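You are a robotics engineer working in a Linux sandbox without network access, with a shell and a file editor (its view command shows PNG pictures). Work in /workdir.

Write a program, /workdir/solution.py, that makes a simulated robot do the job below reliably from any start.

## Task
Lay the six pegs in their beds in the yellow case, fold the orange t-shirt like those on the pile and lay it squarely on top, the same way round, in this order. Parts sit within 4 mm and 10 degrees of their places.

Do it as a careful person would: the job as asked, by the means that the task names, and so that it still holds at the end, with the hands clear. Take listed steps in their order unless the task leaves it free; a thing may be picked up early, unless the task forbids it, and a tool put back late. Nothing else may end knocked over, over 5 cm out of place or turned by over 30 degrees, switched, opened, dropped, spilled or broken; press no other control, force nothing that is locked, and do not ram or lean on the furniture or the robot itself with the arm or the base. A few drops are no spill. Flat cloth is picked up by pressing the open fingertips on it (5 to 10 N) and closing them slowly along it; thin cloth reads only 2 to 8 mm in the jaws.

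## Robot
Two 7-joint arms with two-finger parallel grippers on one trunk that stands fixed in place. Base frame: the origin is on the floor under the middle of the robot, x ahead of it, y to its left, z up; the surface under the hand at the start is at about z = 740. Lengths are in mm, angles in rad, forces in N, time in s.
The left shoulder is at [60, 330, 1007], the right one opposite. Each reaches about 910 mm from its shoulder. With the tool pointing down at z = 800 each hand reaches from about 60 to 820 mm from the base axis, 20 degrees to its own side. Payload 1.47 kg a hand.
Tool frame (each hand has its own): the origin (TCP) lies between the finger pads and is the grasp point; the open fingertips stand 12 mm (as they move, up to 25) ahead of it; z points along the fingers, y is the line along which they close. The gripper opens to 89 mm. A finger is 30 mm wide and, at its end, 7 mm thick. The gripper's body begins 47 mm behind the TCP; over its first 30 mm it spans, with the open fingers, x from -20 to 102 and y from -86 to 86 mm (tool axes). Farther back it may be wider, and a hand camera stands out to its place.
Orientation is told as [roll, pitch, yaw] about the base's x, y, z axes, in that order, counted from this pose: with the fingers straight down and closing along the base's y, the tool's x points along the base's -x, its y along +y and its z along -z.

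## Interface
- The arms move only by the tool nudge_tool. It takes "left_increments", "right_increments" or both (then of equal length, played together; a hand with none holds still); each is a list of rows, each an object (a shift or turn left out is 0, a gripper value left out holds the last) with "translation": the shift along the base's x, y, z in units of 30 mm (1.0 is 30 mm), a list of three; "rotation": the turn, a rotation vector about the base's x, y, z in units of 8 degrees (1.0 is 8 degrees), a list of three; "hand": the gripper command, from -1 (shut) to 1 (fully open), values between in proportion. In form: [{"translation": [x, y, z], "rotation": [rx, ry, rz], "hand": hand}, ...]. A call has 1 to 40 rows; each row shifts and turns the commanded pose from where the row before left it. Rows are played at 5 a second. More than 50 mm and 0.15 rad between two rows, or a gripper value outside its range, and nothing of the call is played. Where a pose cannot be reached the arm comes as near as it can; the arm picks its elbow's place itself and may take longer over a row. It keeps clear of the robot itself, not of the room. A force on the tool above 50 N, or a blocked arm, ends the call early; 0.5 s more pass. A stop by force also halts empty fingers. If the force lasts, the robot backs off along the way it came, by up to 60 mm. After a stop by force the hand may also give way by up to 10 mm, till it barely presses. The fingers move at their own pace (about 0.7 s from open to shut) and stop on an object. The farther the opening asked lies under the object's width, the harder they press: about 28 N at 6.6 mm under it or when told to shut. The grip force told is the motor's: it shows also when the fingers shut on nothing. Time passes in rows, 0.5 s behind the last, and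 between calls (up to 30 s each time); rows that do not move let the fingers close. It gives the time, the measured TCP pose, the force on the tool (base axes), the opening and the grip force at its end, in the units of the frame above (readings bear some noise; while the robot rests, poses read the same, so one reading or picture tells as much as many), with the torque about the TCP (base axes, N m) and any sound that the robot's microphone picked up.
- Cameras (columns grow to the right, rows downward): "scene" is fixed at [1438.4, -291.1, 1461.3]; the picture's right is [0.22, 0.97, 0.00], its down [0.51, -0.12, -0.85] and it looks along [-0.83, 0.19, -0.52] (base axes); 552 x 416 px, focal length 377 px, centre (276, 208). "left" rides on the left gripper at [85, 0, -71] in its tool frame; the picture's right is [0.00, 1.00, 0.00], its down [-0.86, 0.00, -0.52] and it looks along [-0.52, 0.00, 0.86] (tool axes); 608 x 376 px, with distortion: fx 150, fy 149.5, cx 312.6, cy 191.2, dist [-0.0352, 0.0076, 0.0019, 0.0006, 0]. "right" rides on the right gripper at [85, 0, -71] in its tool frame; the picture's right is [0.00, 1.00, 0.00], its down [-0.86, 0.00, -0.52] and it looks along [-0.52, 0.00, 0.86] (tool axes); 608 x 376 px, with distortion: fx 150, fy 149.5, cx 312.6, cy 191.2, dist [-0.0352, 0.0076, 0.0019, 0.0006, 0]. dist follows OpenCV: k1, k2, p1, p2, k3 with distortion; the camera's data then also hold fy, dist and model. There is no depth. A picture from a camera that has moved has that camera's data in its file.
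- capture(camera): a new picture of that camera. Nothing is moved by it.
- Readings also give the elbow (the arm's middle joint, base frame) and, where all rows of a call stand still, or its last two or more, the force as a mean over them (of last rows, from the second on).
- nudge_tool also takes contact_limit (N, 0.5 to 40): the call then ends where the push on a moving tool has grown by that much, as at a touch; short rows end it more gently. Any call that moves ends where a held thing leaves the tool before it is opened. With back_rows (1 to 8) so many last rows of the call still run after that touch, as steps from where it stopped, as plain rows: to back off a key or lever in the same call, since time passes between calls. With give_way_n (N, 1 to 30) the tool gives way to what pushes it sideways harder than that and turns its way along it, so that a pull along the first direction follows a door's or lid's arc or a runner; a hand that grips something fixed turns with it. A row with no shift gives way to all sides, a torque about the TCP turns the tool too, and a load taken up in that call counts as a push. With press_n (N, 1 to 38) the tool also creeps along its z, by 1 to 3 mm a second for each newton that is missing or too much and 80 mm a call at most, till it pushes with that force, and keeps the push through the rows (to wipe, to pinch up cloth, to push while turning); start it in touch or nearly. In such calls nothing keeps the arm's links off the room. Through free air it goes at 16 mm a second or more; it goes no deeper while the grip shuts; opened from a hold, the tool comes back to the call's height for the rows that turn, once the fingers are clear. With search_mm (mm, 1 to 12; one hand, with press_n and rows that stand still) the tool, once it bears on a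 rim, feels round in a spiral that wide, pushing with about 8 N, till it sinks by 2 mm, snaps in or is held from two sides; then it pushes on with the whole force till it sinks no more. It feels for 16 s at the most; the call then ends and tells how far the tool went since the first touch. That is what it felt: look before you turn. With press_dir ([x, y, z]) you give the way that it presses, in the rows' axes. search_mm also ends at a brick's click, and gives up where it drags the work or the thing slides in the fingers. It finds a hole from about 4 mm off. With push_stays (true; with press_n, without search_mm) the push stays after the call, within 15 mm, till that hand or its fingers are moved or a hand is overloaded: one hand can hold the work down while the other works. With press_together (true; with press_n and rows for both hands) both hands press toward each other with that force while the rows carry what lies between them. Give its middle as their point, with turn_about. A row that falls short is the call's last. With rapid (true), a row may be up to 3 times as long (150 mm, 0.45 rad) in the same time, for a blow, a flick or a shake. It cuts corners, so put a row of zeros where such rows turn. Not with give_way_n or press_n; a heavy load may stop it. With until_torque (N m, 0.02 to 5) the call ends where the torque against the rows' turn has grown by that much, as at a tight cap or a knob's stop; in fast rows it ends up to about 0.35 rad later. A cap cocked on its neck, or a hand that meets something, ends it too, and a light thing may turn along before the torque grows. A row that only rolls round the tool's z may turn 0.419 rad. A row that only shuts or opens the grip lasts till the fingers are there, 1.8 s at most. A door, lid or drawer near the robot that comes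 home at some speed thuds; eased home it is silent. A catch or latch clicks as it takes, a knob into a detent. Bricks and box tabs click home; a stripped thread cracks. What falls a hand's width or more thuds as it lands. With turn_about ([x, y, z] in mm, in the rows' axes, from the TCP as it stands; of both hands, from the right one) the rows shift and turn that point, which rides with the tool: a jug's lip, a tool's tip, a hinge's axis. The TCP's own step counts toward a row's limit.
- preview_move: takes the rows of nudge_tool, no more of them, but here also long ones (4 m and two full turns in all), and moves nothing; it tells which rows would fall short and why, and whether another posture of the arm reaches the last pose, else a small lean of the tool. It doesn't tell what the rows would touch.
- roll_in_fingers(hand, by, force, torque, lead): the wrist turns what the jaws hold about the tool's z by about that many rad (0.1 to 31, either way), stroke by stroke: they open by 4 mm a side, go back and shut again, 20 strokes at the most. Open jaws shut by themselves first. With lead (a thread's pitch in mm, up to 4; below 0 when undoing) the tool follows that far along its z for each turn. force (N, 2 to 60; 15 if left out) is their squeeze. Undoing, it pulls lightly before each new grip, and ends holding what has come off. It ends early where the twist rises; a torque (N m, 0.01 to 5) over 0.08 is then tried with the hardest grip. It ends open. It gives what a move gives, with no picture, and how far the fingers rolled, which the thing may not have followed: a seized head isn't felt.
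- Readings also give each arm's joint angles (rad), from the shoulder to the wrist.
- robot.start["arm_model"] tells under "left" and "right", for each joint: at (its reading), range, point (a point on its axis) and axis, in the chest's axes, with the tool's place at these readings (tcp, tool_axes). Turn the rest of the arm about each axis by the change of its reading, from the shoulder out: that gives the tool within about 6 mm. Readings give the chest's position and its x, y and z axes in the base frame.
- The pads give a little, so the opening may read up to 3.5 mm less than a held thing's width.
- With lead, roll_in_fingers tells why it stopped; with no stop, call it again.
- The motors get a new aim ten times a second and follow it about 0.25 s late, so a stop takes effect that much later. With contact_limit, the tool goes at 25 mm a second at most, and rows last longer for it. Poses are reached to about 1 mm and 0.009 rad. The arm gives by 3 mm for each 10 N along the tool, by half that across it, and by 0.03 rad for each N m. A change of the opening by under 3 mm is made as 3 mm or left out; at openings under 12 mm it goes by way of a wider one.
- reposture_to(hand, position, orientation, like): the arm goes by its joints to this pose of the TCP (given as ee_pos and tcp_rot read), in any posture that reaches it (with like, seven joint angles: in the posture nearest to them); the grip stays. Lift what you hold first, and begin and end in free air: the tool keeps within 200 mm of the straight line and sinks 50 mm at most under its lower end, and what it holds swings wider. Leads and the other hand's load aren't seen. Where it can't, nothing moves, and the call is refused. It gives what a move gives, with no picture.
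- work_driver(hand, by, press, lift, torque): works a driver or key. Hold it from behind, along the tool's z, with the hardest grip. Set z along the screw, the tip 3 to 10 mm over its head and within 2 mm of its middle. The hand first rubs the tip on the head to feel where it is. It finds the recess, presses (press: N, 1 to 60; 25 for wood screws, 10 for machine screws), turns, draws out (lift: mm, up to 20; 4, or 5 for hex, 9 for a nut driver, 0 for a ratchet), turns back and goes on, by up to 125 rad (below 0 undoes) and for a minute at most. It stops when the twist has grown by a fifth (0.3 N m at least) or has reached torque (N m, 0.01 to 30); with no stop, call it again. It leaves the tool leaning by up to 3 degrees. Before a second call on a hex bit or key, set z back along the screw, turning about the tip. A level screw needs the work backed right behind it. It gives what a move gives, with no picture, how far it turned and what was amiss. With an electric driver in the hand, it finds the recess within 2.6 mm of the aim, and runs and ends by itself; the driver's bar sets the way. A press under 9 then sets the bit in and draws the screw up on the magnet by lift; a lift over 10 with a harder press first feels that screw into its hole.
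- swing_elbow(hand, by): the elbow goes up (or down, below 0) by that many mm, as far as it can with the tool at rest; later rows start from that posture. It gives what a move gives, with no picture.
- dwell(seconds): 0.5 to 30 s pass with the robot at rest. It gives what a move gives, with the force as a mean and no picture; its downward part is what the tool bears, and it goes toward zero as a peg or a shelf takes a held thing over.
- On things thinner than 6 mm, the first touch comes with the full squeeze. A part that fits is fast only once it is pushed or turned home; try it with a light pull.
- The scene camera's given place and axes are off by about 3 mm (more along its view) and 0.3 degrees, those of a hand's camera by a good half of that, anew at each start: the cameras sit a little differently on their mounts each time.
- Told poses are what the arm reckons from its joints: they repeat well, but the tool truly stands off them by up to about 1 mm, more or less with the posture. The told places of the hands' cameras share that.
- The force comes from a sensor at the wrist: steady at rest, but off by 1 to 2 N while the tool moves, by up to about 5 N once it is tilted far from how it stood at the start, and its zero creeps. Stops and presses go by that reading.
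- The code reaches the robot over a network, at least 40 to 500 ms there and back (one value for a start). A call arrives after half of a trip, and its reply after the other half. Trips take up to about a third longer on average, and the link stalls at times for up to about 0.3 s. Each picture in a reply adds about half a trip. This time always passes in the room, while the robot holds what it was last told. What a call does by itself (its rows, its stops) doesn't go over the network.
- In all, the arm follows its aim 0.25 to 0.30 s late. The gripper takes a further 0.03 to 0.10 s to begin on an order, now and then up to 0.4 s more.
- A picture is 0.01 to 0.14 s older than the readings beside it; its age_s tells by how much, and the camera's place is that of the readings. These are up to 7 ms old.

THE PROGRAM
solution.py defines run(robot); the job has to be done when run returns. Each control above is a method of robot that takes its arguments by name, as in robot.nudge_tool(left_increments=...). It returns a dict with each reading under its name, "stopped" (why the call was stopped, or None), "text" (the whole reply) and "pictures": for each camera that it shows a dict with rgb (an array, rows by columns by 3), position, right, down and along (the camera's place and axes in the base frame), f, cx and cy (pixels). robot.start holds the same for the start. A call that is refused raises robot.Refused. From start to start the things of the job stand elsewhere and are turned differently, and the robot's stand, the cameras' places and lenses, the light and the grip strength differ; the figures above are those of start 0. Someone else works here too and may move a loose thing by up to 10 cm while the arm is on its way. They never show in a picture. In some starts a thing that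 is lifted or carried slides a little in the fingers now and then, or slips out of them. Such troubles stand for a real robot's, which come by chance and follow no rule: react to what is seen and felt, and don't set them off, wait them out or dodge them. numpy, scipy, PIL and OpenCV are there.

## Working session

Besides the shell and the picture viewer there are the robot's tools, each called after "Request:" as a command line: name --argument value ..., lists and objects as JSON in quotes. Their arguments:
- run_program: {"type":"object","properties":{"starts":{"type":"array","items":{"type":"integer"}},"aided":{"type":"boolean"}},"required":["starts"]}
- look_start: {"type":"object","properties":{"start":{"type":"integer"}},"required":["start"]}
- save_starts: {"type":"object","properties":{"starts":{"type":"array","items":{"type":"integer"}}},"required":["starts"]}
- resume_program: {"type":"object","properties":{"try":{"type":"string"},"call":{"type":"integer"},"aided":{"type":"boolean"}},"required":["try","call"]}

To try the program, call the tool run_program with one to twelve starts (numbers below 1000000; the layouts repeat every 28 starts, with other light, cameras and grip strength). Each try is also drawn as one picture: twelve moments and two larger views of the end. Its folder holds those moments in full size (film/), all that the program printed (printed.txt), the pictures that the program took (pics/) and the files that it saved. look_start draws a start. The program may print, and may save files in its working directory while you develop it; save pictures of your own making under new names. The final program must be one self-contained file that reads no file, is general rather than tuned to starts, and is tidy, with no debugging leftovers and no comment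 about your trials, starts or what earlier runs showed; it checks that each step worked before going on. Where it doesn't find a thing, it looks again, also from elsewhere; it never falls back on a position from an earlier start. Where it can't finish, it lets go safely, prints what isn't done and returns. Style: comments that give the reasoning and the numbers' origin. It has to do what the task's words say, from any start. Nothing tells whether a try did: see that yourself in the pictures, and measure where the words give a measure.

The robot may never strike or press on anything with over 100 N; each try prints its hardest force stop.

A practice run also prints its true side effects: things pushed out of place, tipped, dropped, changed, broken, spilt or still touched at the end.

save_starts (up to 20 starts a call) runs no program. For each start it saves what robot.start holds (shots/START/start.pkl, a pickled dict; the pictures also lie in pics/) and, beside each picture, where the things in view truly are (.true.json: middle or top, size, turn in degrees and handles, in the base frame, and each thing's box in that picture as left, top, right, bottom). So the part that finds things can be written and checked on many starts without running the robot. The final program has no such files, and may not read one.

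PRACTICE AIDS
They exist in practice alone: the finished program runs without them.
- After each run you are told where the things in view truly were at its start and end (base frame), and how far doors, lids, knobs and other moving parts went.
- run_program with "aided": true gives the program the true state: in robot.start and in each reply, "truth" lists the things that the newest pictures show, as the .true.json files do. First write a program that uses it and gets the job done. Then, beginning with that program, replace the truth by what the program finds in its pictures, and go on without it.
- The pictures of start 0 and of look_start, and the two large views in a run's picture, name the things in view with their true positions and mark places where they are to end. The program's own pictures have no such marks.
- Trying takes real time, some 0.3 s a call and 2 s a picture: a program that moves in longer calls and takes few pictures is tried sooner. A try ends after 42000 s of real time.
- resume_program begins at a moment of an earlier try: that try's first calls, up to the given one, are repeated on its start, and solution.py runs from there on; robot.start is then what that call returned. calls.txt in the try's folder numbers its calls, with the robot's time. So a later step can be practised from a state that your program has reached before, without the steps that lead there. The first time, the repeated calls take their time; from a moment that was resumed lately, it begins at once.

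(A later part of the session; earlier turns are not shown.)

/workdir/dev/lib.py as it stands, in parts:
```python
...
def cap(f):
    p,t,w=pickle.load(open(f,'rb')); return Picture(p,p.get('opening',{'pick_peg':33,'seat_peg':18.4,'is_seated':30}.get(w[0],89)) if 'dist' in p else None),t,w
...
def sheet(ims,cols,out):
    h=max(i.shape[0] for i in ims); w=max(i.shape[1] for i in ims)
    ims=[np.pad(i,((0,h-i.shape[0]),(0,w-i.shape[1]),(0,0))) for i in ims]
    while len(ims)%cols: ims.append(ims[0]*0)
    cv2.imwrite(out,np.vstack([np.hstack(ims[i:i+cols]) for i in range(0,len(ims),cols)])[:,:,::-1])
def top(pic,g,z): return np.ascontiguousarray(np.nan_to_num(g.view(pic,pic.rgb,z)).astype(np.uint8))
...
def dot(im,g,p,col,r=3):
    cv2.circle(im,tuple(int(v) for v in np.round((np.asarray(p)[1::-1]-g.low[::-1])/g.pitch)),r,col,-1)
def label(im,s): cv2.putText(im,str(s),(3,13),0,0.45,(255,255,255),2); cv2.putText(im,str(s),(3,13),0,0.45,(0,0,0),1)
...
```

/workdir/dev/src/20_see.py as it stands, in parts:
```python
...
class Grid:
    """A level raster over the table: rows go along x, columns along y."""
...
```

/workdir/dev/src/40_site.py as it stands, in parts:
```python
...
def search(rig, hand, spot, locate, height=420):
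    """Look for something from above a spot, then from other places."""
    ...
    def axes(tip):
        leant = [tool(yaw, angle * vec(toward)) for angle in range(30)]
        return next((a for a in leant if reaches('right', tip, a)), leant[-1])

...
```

Request:
run_program --starts '[0,1,4,8,12,17,19,24,2,10,26,6]' --aided true

```text
start 0: the program ran to its end; ended at 129 s after 53 calls; force stops 0; side effects: line tee is still touched; picture: runs/027_start0/film.png
truly, at the start (base frame, mm): yellow peg case middle [520.0, 137.0, 747.0], turned -125.0 degrees; blue storm peg middle [683.0, 114.0, 752.0], turned 89.0 degrees; blue storm peg middle [694.0, 208.0, 752.0], turned 76.0 degrees; blue storm peg middle [727.0, 109.0, 752.0], turned -93.0 degrees; blue storm peg middle [738.0, 203.0, 752.0], turned -103.0 degrees; blue storm peg middle [771.0, 104.0, 752.0], turned 87.0 degrees; blue storm peg middle [782.0, 198.0, 752.0], turned 78.0 degrees; orange t-shirt middle [427.0, -547.0, 778.0], its own corners (two of the hem, then the upper outer ends) [[522.0, -512.0, 747.0], [430.0, -512.0, 745.0], [356.0, -477.0, 748.0], [464.0, -641.0, 745.0]], the middle of its top edge [334.0, -591.0, 755.0], 23% lying open; laundry soap bar middle [530.0, 640.0, 875.0], turned -160.0 degrees; kitchen scale middle [760.0, 720.0, 869.0], turned 0.0 degrees
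truly, at the end (base frame, mm): yellow peg case middle [520.0, 137.0, 747.0], turned -125.0 degrees; blue storm peg middle [683.0, 114.0, 752.0], turned 89.0 degrees; blue storm peg middle [694.0, 208.0, 752.0], turned 76.0 degrees; blue storm peg middle [727.0, 109.0, 752.0], turned -93.0 degrees; blue storm peg middle [738.0, 203.0, 752.0], turned -103.0 degrees; blue storm peg middle [771.0, 104.0, 752.0], turned 87.0 degrees; blue storm peg middle [782.0, 198.0, 752.0], turned 78.0 degrees; orange t-shirt middle [726.0, -270.0, 753.0], its own corners (two of the hem, then the upper outer ends) [[681.0, -264.0, 742.0], [764.0, -78.0, 744.0], [749.0, -92.0, 740.0], [749.0, -459.0, 743.0]], the middle of its top edge [701.0, -274.0, 746.0], 33% lying open; folded green t-shirt middle [701.0, -588.0, 756.0], turned 86.0 degrees; t-shirt pile board middle [700.0, -589.0, 743.0], turned 87.0 degrees; folded blue t-shirt middle [704.0, -592.0, 776.0], turned 88.0 degrees; yellow block crayon middle [740.0, -529.0, 582.0], turned 94.0 degrees; folded blue shorts middle [689.0, 35.0, 599.0], turned 91.0 degrees; red block crayon middle [740.0, -575.0, 582.0], turned 99.0 degrees; folded grey shorts middle [686.0, 38.0, 584.0], turned 89.0 degrees; crayon tray middle [710.0, -575.0, 576.0], turned 90.0 degrees

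start 1: the program ran to its end; ended at 332 s after 130 calls; force stops 1, the hardest at 75 N; side effects: line tee is still touched; picture: runs/027_start1/film.png
truly, at the start (base frame, mm): yellow peg case middle [515.0, 281.0, 747.0], turned -174.0 degrees; blue storm peg middle [682.0, 315.0, 752.0], turned 86.0 degrees; blue storm peg middle [699.0, 408.0, 752.0], turned 73.0 degrees; blue storm peg middle [725.0, 307.0, 752.0], turned -96.0 degrees; blue storm peg middle [742.0, 400.0, 752.0], turned -106.0 degrees; blue storm peg middle [768.0, 299.0, 752.0], turned 84.0 degrees; blue storm peg middle [785.0, 392.0, 752.0], turned 75.0 degrees; orange t-shirt middle [431.0, -350.0, 778.0], its own corners (two of the hem, then the upper outer ends) [[528.0, -318.0, 747.0], [436.0, -314.0, 745.0], [363.0, -277.0, 748.0], [466.0, -445.0, 745.0]], the middle of its top edge [337.0, -390.0, 755.0], 23% lying open; laundry soap bar middle [530.0, 840.0, 875.0], turned -160.0 degrees
truly, at the end (base frame, mm): yellow peg case middle [515.0, 281.0, 747.0], turned -174.0 degrees; blue storm peg middle [694.0, 308.0, 752.0], turned 89.0 degrees; blue storm peg middle [705.0, 401.0, 752.0], turned 76.0 degrees; blue storm peg middle [738.0, 302.0, 752.0], turned -93.0 degrees; blue storm peg middle [749.0, 396.0, 752.0], turned -103.0 degrees; blue storm peg middle [781.0, 297.0, 752.0], turned 87.0 degrees; blue storm peg middle [793.0, 391.0, 752.0], turned 78.0 degrees; orange t-shirt middle [376.0, -170.0, 778.0], its own corners (two of the hem, then the upper outer ends) [[433.0, -265.0, 831.0], [209.0, -173.0, 807.0], [353.0, -147.0, 746.0], [572.0, -161.0, 751.0]], the middle of its top edge [417.0, -227.0, 840.0], 32% lying open;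 small white clothes basket middle [430.0, -390.0, 785.0], turned 90.0 degrees; folded blue t-shirt middle [702.0, -378.0, 776.0], turned 94.0 degrees; folded green t-shirt middle [697.0, -376.0, 756.0], turned 93.0 degrees; t-shirt pile board middle [697.0, -376.0, 743.0], turned 94.0 degrees
truly, parts that move: blue mailer front wall turns from 90 (shut) to 0 (open) degrees: 0 at the start, 0 to 0 on the way, 0 at the end; blue mailer right front ear turns from 90 (shut) to 0 (open) degrees: -0 at the start, -0 to -0 on the way, -0 at the end; blue mailer left front ear turns from 90 (shut) to 0 (open) degrees: -0 at the start, -0 to -0 on the way, -0 at the end

start 4: the program ran to its end; ended at 196 s after 85 calls; force stops 1, the hardest at 54 N; side effects: none; picture: runs/027_start4/film.png
truly, at the start (base frame, mm): yellow peg case middle [468.0, 246.0, 747.0], turned -112.0 degrees; blue storm peg middle [631.0, 227.0, 752.0], turned 96.0 degrees; blue storm peg middle [630.0, 322.0, 752.0], turned 83.0 degrees; blue storm peg middle [675.0, 228.0, 752.0], turned -86.0 degrees; blue storm peg middle [674.0, 322.0, 752.0], turned -96.0 degrees; blue storm peg middle [719.0, 228.0, 752.0], turned 94.0 degrees; blue storm peg middle [718.0, 322.0, 752.0], turned 85.0 degrees; orange t-shirt middle [373.0, -443.0, 778.0], its own corners (two of the hem, then the upper outer ends) [[472.0, -419.0, 747.0], [380.0, -408.0, 745.0], [310.0, -366.0, 748.0], [400.0, -541.0, 745.0]], the middle of its top edge [276.0, -476.0, 755.0], 23% lying open; small white clothes basket middle [371.0, -453.0, 785.0], turned 86.0 degrees
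truly, at the end (base frame, mm): yellow peg case middle [468.0, 246.0, 747.0], turned -112.0 degrees; blue storm peg middle [631.0, 227.0, 752.0], turned 96.0 degrees; blue storm peg middle [630.0, 322.0, 752.0], turned 83.0 degrees; blue storm peg middle [675.0, 228.0, 752.0], turned -86.0 degrees; blue storm peg middle [674.0, 322.0, 752.0], turned -96.0 degrees; blue storm peg middle [719.0, 228.0, 752.0], turned 94.0 degrees; blue storm peg middle [718.0, 322.0, 752.0], turned 85.0 degrees; orange t-shirt middle [376.0, -162.0, 757.0], its own corners (two of the hem, then the upper outer ends) [[328.0, -211.0, 751.0], [277.0, -15.0, 762.0], [461.0, -165.0, 767.0], [510.0, -237.0, 748.0]], the middle of its top edge [383.0, -154.0, 755.0], 32% lying open; folded blue t-shirt middle [654.0, -482.0, 776.0], turned 88.0 degrees; small white clothes basket middle [375.0, -494.0, 785.0], turned 90.0 degrees; folded green t-shirt middle [650.0, -478.0, 756.0], turned 86.0 degrees; t-shirt pile board middle [649.0, -479.0, 743.0], turned 87.0 degrees
truly, parts that move: blue mailer front wall turns from 90 (shut) to 0 (open) degrees: 0 at the start, 0 to 0 on the way, 0 at the end; blue mailer left front ear turns from 90 (shut) to 0 (open) degrees: -0 at the start, -0 to -0 on the way, -0 at the end; blue mailer right front ear turns from 90 (shut) to 0 (open) degrees: -0 at the start, -0 to -0 on the way, -0 at the end

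start 8: the program ran to its end; ended at 572 s after 222 calls; force stops 0; side effects: none; picture: runs/027_start8/film.png
truly, at the start (base frame, mm): yellow peg case middle [588.0, 186.0, 747.0], turned 94.0 degrees; blue storm peg middle [720.0, 229.0, 752.0], turned 89.0 degrees; blue storm peg middle [732.0, 323.0, 752.0], turned 76.0 degrees; blue storm peg middle [764.0, 223.0, 752.0], turned -93.0 degrees; blue storm peg middle [776.0, 317.0, 752.0], turned -103.0 degrees; blue storm peg middle [808.0, 218.0, 752.0], turned 87.0 degrees; blue storm peg middle [820.0, 311.0, 752.0], turned 78.0 degrees; orange t-shirt middle [471.0, -420.0, 778.0], its own corners (two of the hem, then the upper outer ends) [[568.0, -391.0, 747.0], [476.0, -385.0, 745.0], [404.0, -346.0, 748.0], [502.0, -516.0, 745.0]], the middle of its top edge [375.0, -458.0, 755.0], 23% lying open; laundry soap bar middle [580.0, 740.0, 875.0], turned -160.0 degrees; small white clothes basket middle [469.0, -431.0, 785.0], turned 88.0 degrees
truly, at the end (base frame, mm): yellow peg case middle [588.0, 186.0, 747.0], turned 94.0 degrees; blue storm peg middle [720.0, 229.0, 752.0], turned 89.0 degrees; blue storm peg middle [732.0, 323.0, 752.0], turned 76.0 degrees; blue storm peg middle [764.0, 223.0, 752.0], turned -93.0 degrees; blue storm peg middle [776.0, 317.0, 752.0], turned -103.0 degrees; blue storm peg middle [808.0, 218.0, 752.0], turned 87.0 degrees; blue storm peg middle [820.0, 311.0, 752.0], turned 78.0 degrees; orange t-shirt middle [768.0, -493.0, 801.0], its own corners (two of the hem, then the upper outer ends) [[690.0, -527.0, 797.0], [680.0, -469.0, 796.0], [758.0, -454.0, 795.0], [732.0, -531.0, 798.0]], the middle of its top edge [684.0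, -471.0, 801.0], 23% lying open; folded blue t-shirt middle [743.0, -495.0, 776.0], turned 89.0 degrees; folded green t-shirt middle [739.0, -490.0, 756.0], turned 88.0 degrees; t-shirt pile board middle [738.0, -491.0, 743.0], turned 89.0 degrees; small white clothes basket middle [471.0, -425.0, 785.0], turned 90.0 degrees; peg tray middle [770.0, 270.0, 746.0], turned 83.0 degrees

start 12: the program ran to its end; ended at 341 s after 140 calls; force stops 1, the hardest at 59 N; side effects: line tee basket was pushed out of place; line tee basket is still touched; picture: runs/027_start12/film.png
truly, at the start (base frame, mm): yellow peg case middle [489.0, 119.0, 747.0], turned 140.0 degrees; blue storm peg middle [695.0, 100.0, 752.0], turned 99.0 degrees; blue storm peg middle [691.0, 194.0, 752.0], turned 86.0 degrees; blue storm peg middle [739.0, 102.0, 752.0], turned -83.0 degrees; blue storm peg middle [735.0, 196.0, 752.0], turned -93.0 degrees; blue storm peg middle [783.0, 104.0, 752.0], turned 97.0 degrees; blue storm peg middle [779.0, 198.0, 752.0], turned 88.0 degrees; orange t-shirt middle [420.0, -550.0, 778.0], its own corners (two of the hem, then the upper outer ends) [[518.0, -523.0, 747.0], [426.0, -515.0, 745.0], [355.0, -475.0, 748.0], [449.0, -647.0, 745.0]], the middle of its top edge [324.0, -586.0, 755.0], 23% lying open; laundry soap bar middle [530.0, 640.0, 875.0], turned -160.0 degrees; kitchen scale middle [760.0, 720.0, 869.0], turned 0.0 degrees; kitchen scale tare button middle [815.0, 634.0, 879.0], slid to -0.0 (shut 0.0, open 2.0); small white clothes basket middle [418.0, -561.0, 785.0], turned 87.0 degrees
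truly, at the end (base frame, mm): yellow peg case middle [489.0, 119.0, 747.0], turned 140.0 degrees; blue storm peg middle [695.0, 100.0, 752.0], turned 99.0 degrees; blue storm peg middle [691.0, 194.0, 752.0], turned 86.0 degrees; blue storm peg middle [739.0, 102.0, 752.0], turned -83.0 degrees; blue storm peg middle [735.0, 196.0, 752.0], turned -93.0 degrees; blue storm peg middle [783.0, 104.0, 752.0], turned 97.0 degrees; blue storm peg middle [779.0, 198.0, 752.0], turned 88.0 degrees; orange t-shirt middle [384.0, -358.0, 748.0], its own corners (two of the hem, then the upper outer ends) [[444.0, -482.0, 742.0], [218.0, -417.0, 688.0], [255.0, -464.0, 741.0], [560.0, -249.0, 741.0]], the middle of its top edge [464.0, -407.0, 749.0], 45% lying open; small white clothes basket middle [417.0, -637.0, 785.0], turned 86.0 degrees; folded green t-shirt middle [697.0, -566.0, 756.0], turned 86.0 degrees; t-shirt pile board middle [696.0, -567.0, 743.0], turned 87.0 degrees; folded blue t-shirt middle [700.0, -570.0, 776.0], turned 87.0 degrees; crayon tray middle [710.0, -575.0, 576.0], turned 90.0 degrees; pale swift arm middle [550.0, -160.0, 440.0], turned 180.0 degrees; pale swift arm middle [550.0, -100.0, 440.0], turned 180.0 degrees; folded blue shorts middle [689.0, 35.0, 599.0], turned 91.0 degrees
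truly, parts that move: kitchen scale tare button slides from 0 (shut) to 2 (open) mm: -0 at the start, -0 to -0 on the way, -0 at the end; blue mailer right front ear turns from 90 (shut) to 0 (open) degrees: -0 at the start, -0 to -0 on the way, -0 at the end

start 17: the program ran to its end; ended at 237 s after 96 calls; force stops 0; side effects: none; picture: runs/027_start17/film.png
truly, at the start (base frame, mm): yellow peg case middle [531.0, 293.0, 747.0], turned -19.0 degrees; blue storm peg middle [722.0, 209.0, 752.0], turned 97.0 degrees; blue storm peg middle [721.0, 303.0, 752.0], turned 84.0 degrees; blue storm peg middle [766.0, 209.0, 752.0], turned -85.0 degrees; blue storm peg middle [765.0, 303.0, 752.0], turned -95.0 degrees; blue storm peg middle [810.0, 209.0, 752.0], turned 95.0 degrees; blue storm peg middle [809.0, 304.0, 752.0], turned 86.0 degrees; orange t-shirt middle [481.0, -450.0, 778.0], its own corners (two of the hem, then the upper outer ends) [[578.0, -418.0, 747.0], [486.0, -414.0, 745.0], [413.0, -377.0, 748.0], [516.0, -545.0, 745.0]], the middle of its top edge [387.0, -490.0, 755.0], 23% lying open; peg tray middle [765.0, 256.0, 746.0], turned 91.0 degrees; small white clothes basket middle [480.0, -460.0, 785.0], turned 90.0 degrees
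truly, at the end (base frame, mm): yellow peg case middle [531.0, 293.0, 747.0], turned -19.0 degrees; blue storm peg middle [722.0, 209.0, 752.0], turned 97.0 degrees; blue storm peg middle [721.0, 303.0, 752.0], turned 84.0 degrees; blue storm peg middle [766.0, 209.0, 752.0], turned -85.0 degrees; blue storm peg middle [765.0, 303.0, 752.0], turned -95.0 degrees; blue storm peg middle [810.0, 209.0, 752.0], turned 95.0 degrees; blue storm peg middle [809.0, 304.0, 752.0], turned 86.0 degrees; orange t-shirt middle [639.0, 19.0, 756.0], its own corners (two of the hem, then the upper outer ends) [[610.0, 36.0, 772.0], [539.0, 72.0, 741.0], [498.0, 96.0, 741.0], [697.0, -175.0, 746.0]], the middle of its top edge [572.0, 13.0, 759.0], 37% lying open; peg tray middle [765.0, 256.0, 746.0], turned 91.0 degrees

start 19: the program ran to its end; ended at 94 s after 39 calls; force stops 0; side effects: line tee basket was pushed out of place; line tee is still touched; picture: runs/027_start19/film.png
truly, at the start (base frame, mm): yellow peg case middle [521.0, 264.0, 747.0], turned -79.0 degrees; blue storm peg middle [684.0, 248.0, 752.0], turned 86.0 degrees; blue storm peg middle [699.0, 341.0, 752.0], turned 73.0 degrees; blue storm peg middle [727.0, 241.0, 752.0], turned -96.0 degrees; blue storm peg middle [743.0, 334.0, 752.0], turned -106.0 degrees; blue storm peg middle [770.0, 234.0, 752.0], turned 84.0 degrees; blue storm peg middle [786.0, 327.0, 752.0], turned 75.0 degrees; orange t-shirt middle [421.0, -385.0, 778.0], its own corners (two of the hem, then the upper outer ends) [[519.0, -361.0, 747.0], [428.0, -351.0, 745.0], [358.0, -308.0, 748.0], [448.0, -483.0, 745.0]], the middle of its top edge [324.0, -419.0, 755.0], 23% lying open; small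 white clothes basket middle [418.0, -396.0, 785.0], turned 86.0 degrees
truly, at the end (base frame, mm): yellow peg case middle [521.0, 264.0, 747.0], turned -79.0 degrees; blue storm peg middle [684.0, 248.0, 752.0], turned 86.0 degrees; blue storm peg middle [699.0, 341.0, 752.0], turned 73.0 degrees; blue storm peg middle [727.0, 241.0, 752.0], turned -96.0 degrees; blue storm peg middle [743.0, 334.0, 752.0], turned -106.0 degrees; blue storm peg middle [770.0, 234.0, 752.0], turned 84.0 degrees; blue storm peg middle [786.0, 327.0, 752.0], turned 75.0 degrees; orange t-shirt middle [533.0, -78.0, 800.0], its own corners (two of the hem, then the upper outer ends) [[529.0, 44.0, 742.0], [486.0, -30.0, 849.0], [486.0, -57.0, 856.0], [658.0, -29.0, 744.0]], the middle of its top edge [500.0, -72.0, 744.0], 25% lying open; small white clothes basket middle [504.0, -439.0, 789.0], turned 92.0 degrees; peg tray middle [735.0, 287.0, 746.0], turned 80.0 degrees; t-shirt pile board middle [697.0, -417.0, 743.0], turned 94.0 degrees

start 24: the program ran to its end; ended at 582 s after 241 calls; force stops 0; side effects: none; picture: runs/027_start24/film.png
truly, at the start (base frame, mm): yellow peg case middle [509.0, 132.0, 747.0], turned 78.0 degrees; blue storm peg middle [675.0, 120.0, 752.0], turned 98.0 degrees; blue storm peg middle [672.0, 214.0, 752.0], turned 85.0 degrees; blue storm peg middle [719.0, 121.0, 752.0], turned -84.0 degrees; blue storm peg middle [716.0, 215.0, 752.0], turned -94.0 degrees; blue storm peg middle [763.0, 123.0, 752.0], turned 96.0 degrees; blue storm peg middle [760.0, 217.0, 752.0], turned 87.0 degrees; orange t-shirt middle [432.0, -549.0, 778.0], its own corners (two of the hem, then the upper outer ends) [[528.0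, -518.0, 747.0], [436.0, -514.0, 745.0], [363.0, -477.0, 748.0], [466.0, -645.0, 745.0]], the middle of its top edge [337.0, -590.0, 755.0], 23% lying open; laundry soap bar middle [530.0, 640.0, 875.0], turned -160.0 degrees; kitchen scale middle [760.0, 720.0, 869.0], turned 0.0 degrees; kitchen scale tare button middle [815.0, 634.0, 879.0], slid to -0.0 (shut 0.0, open 2.0)
truly, at the end (base frame, mm): yellow peg case middle [509.0, 132.0, 747.0], turned 78.0 degrees; blue storm peg middle [675.0, 120.0, 752.0], turned 98.0 degrees; blue storm peg middle [672.0, 214.0, 752.0], turned 85.0 degrees; blue storm peg middle [719.0, 121.0, 752.0], turned -84.0 degrees; blue storm peg middle [716.0, 215.0, 752.0], turned -94.0 degrees; blue storm peg middle [763.0, 123.0, 752.0], turned 96.0 degrees; blue storm peg middle [760.0, 217.0, 752.0], turned 87.0 degrees; orange t-shirt middle [714.0, -150.0, 799.0], its own corners (two of the hem, then the upper outer ends) [[641.0, -205.0, 795.0], [628.0, -119.0, 796.0], [719.0, -114.0, 794.0], [687.0, -222.0, 796.0]], the middle of its top edge [620.0, -147.0, 788.0], 28% lying open; folded blue t-shirt middle [688.0, -155.0, 776.0], turned 91.0 degrees; folded green t-shirt middle [683.0, -150.0, 756.0], turned 89.0 degrees; t-shirt pile board middle [683.0, -152.0, 743.0], turned 90.0 degrees; peg tray middle [717.0, 168.0, 746.0], turned 92.0 degrees
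truly, parts that move: kitchen scale tare button slides from 0 (shut) to 2 (open) mm: -0 at the start, -0 to -0 on the way, -0 at the end; blue mailer front wall turns from 90 (shut) to 0 (open) degrees: 0 at the start, 0 to 0 on the way, 0 at the end; blue mailer right front ear turns from 90 (shut) to 0 (open) degrees: -0 at the start, -0 to -0 on the way, -0 at the end

start 2: the program ran to its end; ended at 285 s after 116 calls; force stops 0; side effects: line tee is still touched; picture: runs/027_start2/film.png
truly, at the start (base frame, mm): yellow peg case middle [512.0, 258.0, 747.0], turned -103.0 degrees; blue storm peg middle [692.0, 268.0, 752.0], turned 92.0 degrees; blue storm peg middle [699.0, 362.0, 752.0], turned 79.0 degrees; blue storm peg middle [735.0, 265.0, 752.0], turned -90.0 degrees; blue storm peg middle [742.0, 359.0, 752.0], turned -100.0 degrees; blue storm peg middle [779.0, 262.0, 752.0], turned 90.0 degrees; blue storm peg middle [786.0, 356.0, 752.0], turned 81.0 degrees; orange t-shirt middle [430.0, -408.0, 778.0], its own corners (two of the hem, then the upper outer ends) [[527.0, -378.0, 747.0], [435.0, -373.0, 745.0], [363.0, -334.0, 748.0], [462.0, -504.0, 745.0]], the middle of its top edge [334.0, -446.0, 755.0], 23% lying open; laundry soap bar middle [530.0, 790.0, 875.0], turned -160.0 degrees; small white clothes basket middle [428.0, -419.0, 785.0], turned 89.0 degrees
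truly, at the end (base frame, mm): yellow peg case middle [512.0, 258.0, 747.0], turned -103.0 degrees; blue storm peg middle [692.0, 268.0, 752.0], turned 92.0 degrees; blue storm peg middle [699.0, 362.0, 752.0], turned 79.0 degrees; blue storm peg middle [735.0, 265.0, 752.0], turned -90.0 degrees; blue storm peg middle [742.0, 359.0, 752.0], turned -100.0 degrees; blue storm peg middle [779.0, 262.0, 752.0], turned 90.0 degrees; blue storm peg middle [786.0, 356.0, 752.0], turned 81.0 degrees; orange t-shirt middle [463.0, -49.0, 751.0], its own corners (two of the hem, then the upper outer ends) [[337.0, -177.0, 742.0], [316.0, 54.0, 764.0], [330.0, 40.0, 745.0], [643.0, -200.0, 745.0]], the middle of its top edge [535.0, -3.0, 751.0], 55% lying open; folded blue shorts middle [689.0, 185.0, 599.0], turned 91.0 degrees; folded grey shorts middle [686.0, 188.0, 584.0], turned 89.0 degrees; shorts pile board middle [685.0, 185.0, 573.0], turned 90.0 degrees; peg tray middle [739.0, 312.0, 746.0], turned 86.0 degrees; pale swift arm middle [550.0, 50.0, 440.0], turned 180.0 degrees; pale swift arm middle [550.0, -10.0, 440.0], turned 180.0 degrees; swift parts tray middle [655.0, 280.0, 426.0], turned 90.0 degrees; blue mailer right front ear middle [757.0, -171.0, 416.0], turned to -0.0 degrees (shut 90.0, open 0.0)
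truly, parts that move: blue mailer right front ear turns from 90 (shut) to 0 (open) degrees: -0 at the start, -0 to -0 on the way, -0 at the end; blue mailer front wall turns from 90 (shut) to 0 (open) degrees: 0 at the start, 0 to 0 on the way, 0 at the end

start 10: the program ran to its end; ended at 381 s after 155 calls; force stops 0; side effects: none; picture: runs/027_start10/film.png
truly, at the start (base frame, mm): yellow peg case middle [507.0, 335.0, 747.0], turned -68.0 degrees; blue storm peg middle [676.0, 259.0, 752.0], turned 105.0 degrees; blue storm peg middle [662.0, 352.0, 752.0], turned 92.0 degrees; blue storm peg middle [719.0, 265.0, 752.0], turned -77.0 degrees; blue storm peg middle [705.0, 358.0, 752.0], turned -87.0 degrees; blue storm peg middle [763.0, 272.0, 752.0], turned 103.0 degrees; blue storm peg middle [749.0, 365.0, 752.0], turned 94.0 degrees; orange t-shirt middle [421.0, -401.0, 778.0], its own corners (two of the hem, then the upper outer ends) [[517.0, -368.0, 747.0], [425.0, -365.0, 745.0], [352.0, -330.0, 748.0], [457.0, -495.0, 745.0]], the middle of its top edge [328.0, -443.0, 755.0], 23% lying open; peg tray middle [712.0, 312.0, 746.0], turned 99.0 degrees
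truly, at the end (base frame, mm): yellow peg case middle [507.0, 335.0, 747.0], turned -68.0 degrees; blue storm peg middle [676.0, 259.0, 752.0], turned 105.0 degrees; blue storm peg middle [662.0, 352.0, 752.0], turned 92.0 degrees; blue storm peg middle [719.0, 265.0, 752.0], turned -77.0 degrees; blue storm peg middle [705.0, 358.0, 752.0], turned -87.0 degrees; blue storm peg middle [763.0, 272.0, 752.0], turned 103.0 degrees; blue storm peg middle [749.0, 365.0, 752.0], turned 94.0 degrees; orange t-shirt middle [686.0, -60.0, 806.0], its own corners (two of the hem, then the upper outer ends) [[627.0, -101.0, 789.0], [640.0, -53.0, 789.0], [647.0, -28.0, 819.0], [681.0, -97.0, 803.0]], the middle of its top edge [611.0, -60.0, 793.0], 23% lying open; folded blue t-shirt middle [699.0, -59.0, 776.0], turned 91.0 degrees; folded green t-shirt middle [694.0, -55.0, 756.0], turned 89.0 degrees; t-shirt pile board middle [694.0, -56.0, 743.0], turned 90.0 degrees; peg tray middle [712.0, 312.0, 746.0], turned 99.0 degrees

start 26: the program ran to its end; ended at 360 s after 156 calls; force stops 0; side effects: none; picture: runs/027_start26/film.png
truly, at the start (base frame, mm): yellow peg case middle [473.0, 308.0, 747.0], turned -122.0 degrees; blue storm peg middle [641.0, 328.0, 752.0], turned 96.0 degrees; blue storm peg middle [641.0, 422.0, 752.0], turned 83.0 degrees; blue storm peg middle [685.0, 328.0, 752.0], turned -86.0 degrees; blue storm peg middle [685.0, 422.0, 752.0], turned -96.0 degrees; blue storm peg middle [729.0, 328.0, 752.0], turned 94.0 degrees; blue storm peg middle [729.0, 422.0, 752.0], turned 85.0 degrees; orange t-shirt middle [382.0, -354.0, 778.0], its own corners (two of the hem, then the upper outer ends) [[479.0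, -322.0, 747.0], [387.0, -318.0, 745.0], [314.0, -281.0, 748.0], [417.0, -449.0, 745.0]], the middle of its top edge [288.0, -394.0, 755.0], 23% lying open; small white clothes basket middle [381.0, -364.0, 785.0], turned 90.0 degrees
truly, at the end (base frame, mm): yellow peg case middle [473.0, 308.0, 747.0], turned -122.0 degrees; blue storm peg middle [641.0, 328.0, 752.0], turned 96.0 degrees; blue storm peg middle [641.0, 422.0, 752.0], turned 83.0 degrees; blue storm peg middle [685.0, 328.0, 752.0], turned -86.0 degrees; blue storm peg middle [685.0, 422.0, 752.0], turned -96.0 degrees; blue storm peg middle [729.0, 328.0, 752.0], turned 94.0 degrees; blue storm peg middle [729.0, 422.0, 752.0], turned 85.0 degrees; orange t-shirt middle [643.0, -57.0, 804.0], its own corners (two of the hem, then the upper outer ends) [[568.0, -114.0, 801.0], [598.0, -29.0, 788.0], [622.0, -23.0, 813.0], [610.0, -102.0, 802.0]], the middle of its top edge [567.0, -48.0, 789.0], 26% lying open; folded blue t-shirt middle [653.0, -59.0, 776.0], turned 91.0 degrees; folded green t-shirt middle [649.0, -55.0, 756.0], turned 89.0 degrees; t-shirt pile board middle [649.0, -56.0, 743.0], turned 90.0 degrees; peg tray middle [685.0, 375.0, 746.0], turned 90.0 degrees; folded blue shorts middle [639.0, 235.0, 599.0], turned 91.0 degrees; folded grey shorts middle [636.0, 238.0, 584.0], turned 89.0 degrees; shorts pile board middle [635.0, 235.0, 573.0], turned 90.0 degrees
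truly, parts that move: blue mailer front wall turns from 90 (shut) to 0 (open) degrees: 0 at the start, 0 to 0 on the way, 0 at the end; blue mailer right front ear turns from 90 (shut) to 0 (open) degrees: -0 at the start, -0 to -0 on the way, -0 at the end

start 6: the program ran to its end; ended at 340 s after 158 calls; force stops 0; side effects: line tee pile is still touched; line tee is still touched; picture: runs/027_start6/film.png
truly, at the start (base frame, mm): yellow peg case middle [507.0, 258.0, 747.0], turned 43.0 degrees; blue storm peg middle [683.0, 277.0, 752.0], turned 91.0 degrees; blue storm peg middle [690.0, 371.0, 752.0], turned 78.0 degrees; blue storm peg middle [726.0, 274.0, 752.0], turned -91.0 degrees; blue storm peg middle [734.0, 367.0, 752.0], turned -101.0 degrees; blue storm peg middle [770.0, 270.0, 752.0], turned 89.0 degrees; blue storm peg middle [778.0, 364.0, 752.0], turned 80.0 degrees; orange t-shirt middle [431.0, -400.0, 778.0], its own corners (two of the hem, then the upper outer ends) [[528.0, -368.0, 747.0], [436.0, -364.0, 745.0], [363.0, -327.0, 748.0], [466.0, -495.0, 745.0]], the middle of its top edge [337.0, -440.0, 755.0], 23% lying open; laundry soap bar middle [530.0, 790.0, 875.0], turned -160.0 degrees
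truly, at the end (base frame, mm): yellow peg case middle [507.0, 258.0, 747.0], turned 43.0 degrees; blue storm peg middle [683.0, 277.0, 752.0], turned 91.0 degrees; blue storm peg middle [690.0, 371.0, 752.0], turned 78.0 degrees; blue storm peg middle [726.0, 274.0, 752.0], turned -91.0 degrees; blue storm peg middle [734.0, 367.0, 752.0], turned -101.0 degrees; blue storm peg middle [770.0, 270.0, 752.0], turned 89.0 degrees; blue storm peg middle [778.0, 364.0, 752.0], turned 80.0 degrees; orange t-shirt middle [658.0, -125.0, 748.0], its own corners (two of the hem, then the upper outer ends) [[558.0, -81.0, 758.0], [726.0, 91.0, 746.0], [525.0, -4.0, 742.0], [730.0, -304.0, 782.0]], the middle of its top edge [582.0, -235.0, 742.0], 52% lying open; folded blue t-shirt middle [699.0, -411.0, 773.0], turned 85.0 degrees; folded green t-shirt middle [691.0, -407.0, 756.0], turned 84.0 degrees; t-shirt pile board middle [690.0, -413.0, 743.0], turned 89.0 degrees; small white clothes basket middle [430.0, -447.0, 785.0], turned 90.0 degrees; peg tray middle [730.0, 320.0, 746.0], turned 85.0 degrees; blue mailer front wall middle [758.0, -293.0, 416.0], turned to 0.0 degrees (shut 90.0, open 0.0); blue mailer left front ear middle [757.0, -416.0, 416.0], turned to -0.0 degrees (shut 90.0, open 0.0); blue mailer right front ear middle [757.0, -171.0, 416.0], turned to -0.0 degrees (shut 90.0, open 0.0)
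truly, parts that move: blue mailer front wall turns from 90 (shut) to 0 (open) degrees: 0 at the start, 0 to 0 on the way, 0 at the end; blue mailer right front ear turns from 90 (shut) to 0 (open) degrees: -0 at the start, -0 to -0 on the way, -0 at the end; blue mailer left front ear turns from 90 (shut) to 0 (open) degrees: -0 at the start, -0 to -0 on the way, -0 at the end
```

```bash
cd /workdir; for s in 0 1 4 8 12 17 19 24 2 10 26 6; do echo "== $s $(grep variant runs/027_start$s/log.txt)"; grep -E "tauten [0-9]|find_lowest|WRONG|print|fit_shirt|fold|half|package|Setback:|Error" runs/027_start$s/log.txt | grep -v "^#" | grep -v File | sed 's/find_lowest \[[-0-9. ]*,[-0-9. ]*,/low/; s/^ *//' | cut -c1-70 | tr '\n' ';' | cut -c1-900; echo; done
```

```text
== 0 variant 0
low 904.0];tauten 458.026;cloth,pose=unfold(rig,site,v);cloth,pr=by_sleeves(rig,site,checked(find_sleeves(cloth,site.spot(385,;<run_path>.Setback: the fingers did not catch the cloth;

== 1 variant 1
low 900.0];tauten 457.674;tauten 385.203;print 468;VISION WRONG [[383, 63], [454, -105]] [[508, -1], [644, 180]];tauten 255.567;print 623;fit_shirt [[274.6, 10.1, -19.5], 0.344];VISION WRONG [[569, 62], [496, -217]] [[440, -89], [612, -145]];tauten 225.936;tauten 270.99;print 0;fit_shirt [[248.7, 43.7, -24.0], 0.601];fold 1 [249, 44, -24] [137, 13, 37, 87, 87];fold -1 [249, 44, -24] [-50, -33, 28, 75, 75];side_fold(rig,site,cloth,pose,-1,fv);<run_path>.Setback: the shirt slipped out of the fingers;

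== 4 variant 2
low 892.0];tauten 473.263;tauten 385.725;print 0;VISION WRONG [[411, 15], [520, -181]] [[585, -71], [421, 8]];tauten 201.755;print 0;fit_shirt [[202.6, -81.7, -24.0], 0.686];VISION WRONG [[294, -6], [499, -259]] [[455, -171], [505, -236]];cloth,pose=unfold(rig,site,v);<run_path>.Setback: the fingers did not catch the cloth;

== 8 variant 3
low 1048.0];low 948.0];tauten 422.241;VISION WRONG [[776, -319], [587, -139]] [[756, -309], [742, 72]];tauten 385.331;print 0;WRONG PARITY;low 900.0];tauten 463.769;VISION WRONG [[791, -17], [691, -276]] [[768, -43], [772, -361]];tauten 385.047;print 0;tauten 283.623;print 0;fit_shirt [[371.3, -110.1, -1.5], 0.048];fold 1 [371, -110, -2] [145, 172, 2, 87, 87];fold -1 [371, -110, -2] [123, 170, 0, 86, 86];half [-9, -9, 375] [[724, -64], [710, -192]];package [467, -118, -1] [168, 184, -82, 88, -2];* package up;

== 12 variant 4
low 900.0];tauten 456.362;tauten 384.581;print 106;VISION WRONG [[579, -58], [605, -344]] [[512, -182], [673, -8]];tauten 263.064;print 342;fit_shirt [[277.7, -170.2, -24.0], 0.558];tauten 384.713;VISION WRONG [[592, -41], [592, -330]] [[489, -176], [665, 0]];tauten 271.123;print 263;fit_shirt [[274.6, -179.4, -21.0], 0.539];fold 1 [275, -179, -21] [140, 26, 12, 87, 87];fold -1 [275, -179, -21] [-49, 13, 3, 75, 75];half [-104, 54, 310] [[520, -317], [449, -427]];half_fold(rig,site,cloth,pose);<run_path>.Setback: the fingers did not catch the cloth;

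== 17 variant 5
low 896.0];tauten 468.836;tauten 386.463;print 291;VISION WRONG [[471, 27], [508, -150]] [[553, -70], [718, 119]];tauten 277.374;print 523;fit_shirt [[308.2, -62.9, -29.2], 0.546];VISION WRONG [[398, 54], [511, -284]] [[497, -156], [649, -201]];tauten 173.381;VISION WRONG [[517, 102], [622, -65]] [[609, 36], [540, 73]];cloth,pose=unfold(rig,site,v);<run_path>.Setback: the fingers did not catch the cloth;

== 19 variant 6
low 892.0];cloth,pose=unfold(rig,site,v);<run_path>.Setback: the shirt slipped out of the fingers;

== 24 variant 7
low 1040.0];low 988.0];tauten 401.902;tauten 385.106;print 158;WRONG PARITY;low 888.0];tauten 474.801;VISION WRONG [[765, -140], [512, -386]] [[484, -205], [706, -465]];tauten 385.848;print 0;tauten 277.042;print 0;fit_shirt [[310.9, -219.6, -0.5], 0.07];tauten 355.663;tauten 272.719;print 0;fit_shirt [[310.6, -216.5, -1.2], 0.065];fold 1 [311, -217, -1] [144, 172, 6, 87, 87];fold -1 [311, -217, -1] [124, 165, 7, 81, 88];half [-6, -6, 374] [[662, -166], [651, -294]];package [399, -217, -3] [174, 196, -82, 93, 0];* package up;<run_path>.Setback: the pile is not in view;

== 2 variant 8
low 892.0];tauten 470.923;tauten 407.204;print 198;VISION WRONG [[560, 89], [631, -201]] [[525, -33], [664, 148]];tauten 268.632;print 0;fit_shirt [[293.8, -45.8, -15.0], 0.557];tauten 384.526;VISION WRONG [[506, 19], [498, -34]] [[481, -11], [668, 142]];tauten 272.8;print 0;fit_shirt [[299.1, -24.7, -15.0], 0.436];fold 1 [299, -25, -15] [124, 79, -2, 87, 87];side_fold(rig,site,cloth,pose,1,fv);<run_path>.Setback: the shirt slipped out of the fingers;

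== 10 variant 9
low 900.0];tauten 474.622;VISION WRONG [[777, 117], [529, -120]] [[513, 59], [717, -292]];tauten 395.006;print 0;tauten 288.58;print 0;fit_shirt [[318.6, -54.3, -1.2], 0.037];fold 1 [319, -54, -1] [145, 180, 3, 87, 87];fold -1 [319, -54, -1] [119, 172, -6, 83, 85];half [-10, -9, 373] [[666, -8], [661, -136]];package [408, -64, -4] [162, 179, -82, 85, 0];* package up;<run_path>.Setback: the pile is not in view;

== 26 variant 10
low 900.0];tauten 473.108;tauten 384.181;print 0;tauten 275.751;print 0;fit_shirt [[270.1, -24.4, -1.5], 0.057];fold 1 [270, -24, -2] [143, 170, 0, 87, 87];fold -1 [270, -24, -2] [122, 172, 7, 86, 88];half [-4, -3, 374] [[623, 27], [611, -101]];package [364, -25, -1] [173, 184, -85, 88, 0];* package up;<run_path>.Setback: the pile is not in view;

== 6 variant 11
low 1064.0];low 1004.0];tauten 385.541;low 984.0];tauten 385.891;low 984.0];tauten 389.395;low 960.0];tauten 401.441;VISION WRONG [[738, -268], [523, -110]] [[721, -249], [698, 119]];tauten 384.575;print 0;WRONG PARITY;low 896.0];tauten 473.272;cloth,pose=unfold(rig,site,v);cloth,pr=by_sleeves(rig,site,checked(find_sleeves(cloth,site.spot(385,;<run_path>.Setback: the fingers did not catch the cloth;
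```

View /workdir/runs/027_start8/film.png

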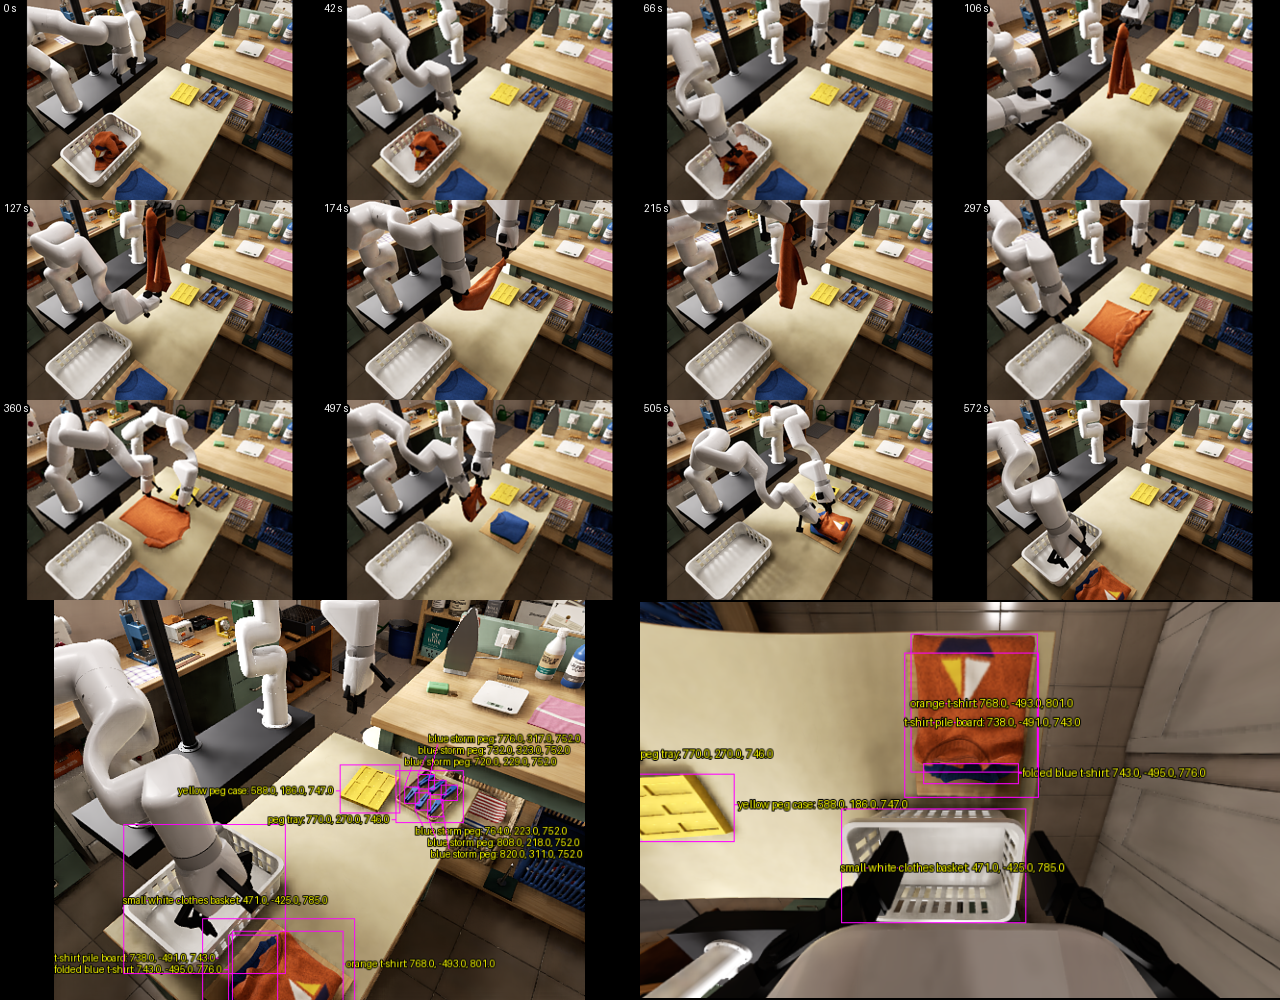

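```bash
cd /workdir; cat > dev/tops.py <<'E'
"""tops.py RUN OUT cols pitch first last starts... : rectified views of the shirt (left camera from above)"""
exec(open('/workdir/dev/lib.py').read())
import re
def views(run,s):
    log=open(f'runs/{run}_start{s}/log.txt').read()
    hem,y=[float(v) for v in re.search(r'site (\S+) (\S+)',log).groups()]
    for f in sorted(glob.glob(f'runs/{run}_start{s}/cap_*.pkl')):
        p,t,w=cap(f)
        if 'dist' in p.data and p.axes[2,2]<-0.9 and abs(p.position[1]-y)<30 and abs(p.position[0]-hem-200)<30 and p.position[2]>1100:
            yield f,p,t,hem,y
def render(f,p,t,hem,y,pitch):
    g=Grid((hem-60,y-290),(hem+480,y+290),pitch); im=top(p,g,745)
    for x in t:
        if x['name']=='orange t-shirt':
            for c,col in zip(x['own_corners'],[(0,0,255),(0,255,255),(0,255,0),(255,0,255)]): dot(im,g,c,col,3)
            dot(im,g,x['neck'],(255,255,255),3)
    im=np.ascontiguousarray(im[::-1,::-1]); label(im,f.split('/')[1][9:]+' #'+f[-7:-4]); return im
if __name__=='__main__':
    run,out,cols,pitch,a,b=sys.argv[1:7]; ims=[]
    for s in sys.argv[7:]:
        v=list(views(run,s))[int(a):int(b)]
        ims+=[render(*x,float(pitch)) for x in v]
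        if ims and int(b)-int(a)<=int(cols) and int(cols)%(int(b)-int(a))==0: ims+=[ims[0]*0]*(int(b)-int(a)-len(v))
    sheet(ims,int(cols),out)
E
python3 dev/tops.py 027 tmp/a.png 6 2.2 0 3 0 1 4 12 17 2 10 26 8 24 6
```

```text
(no output)
```

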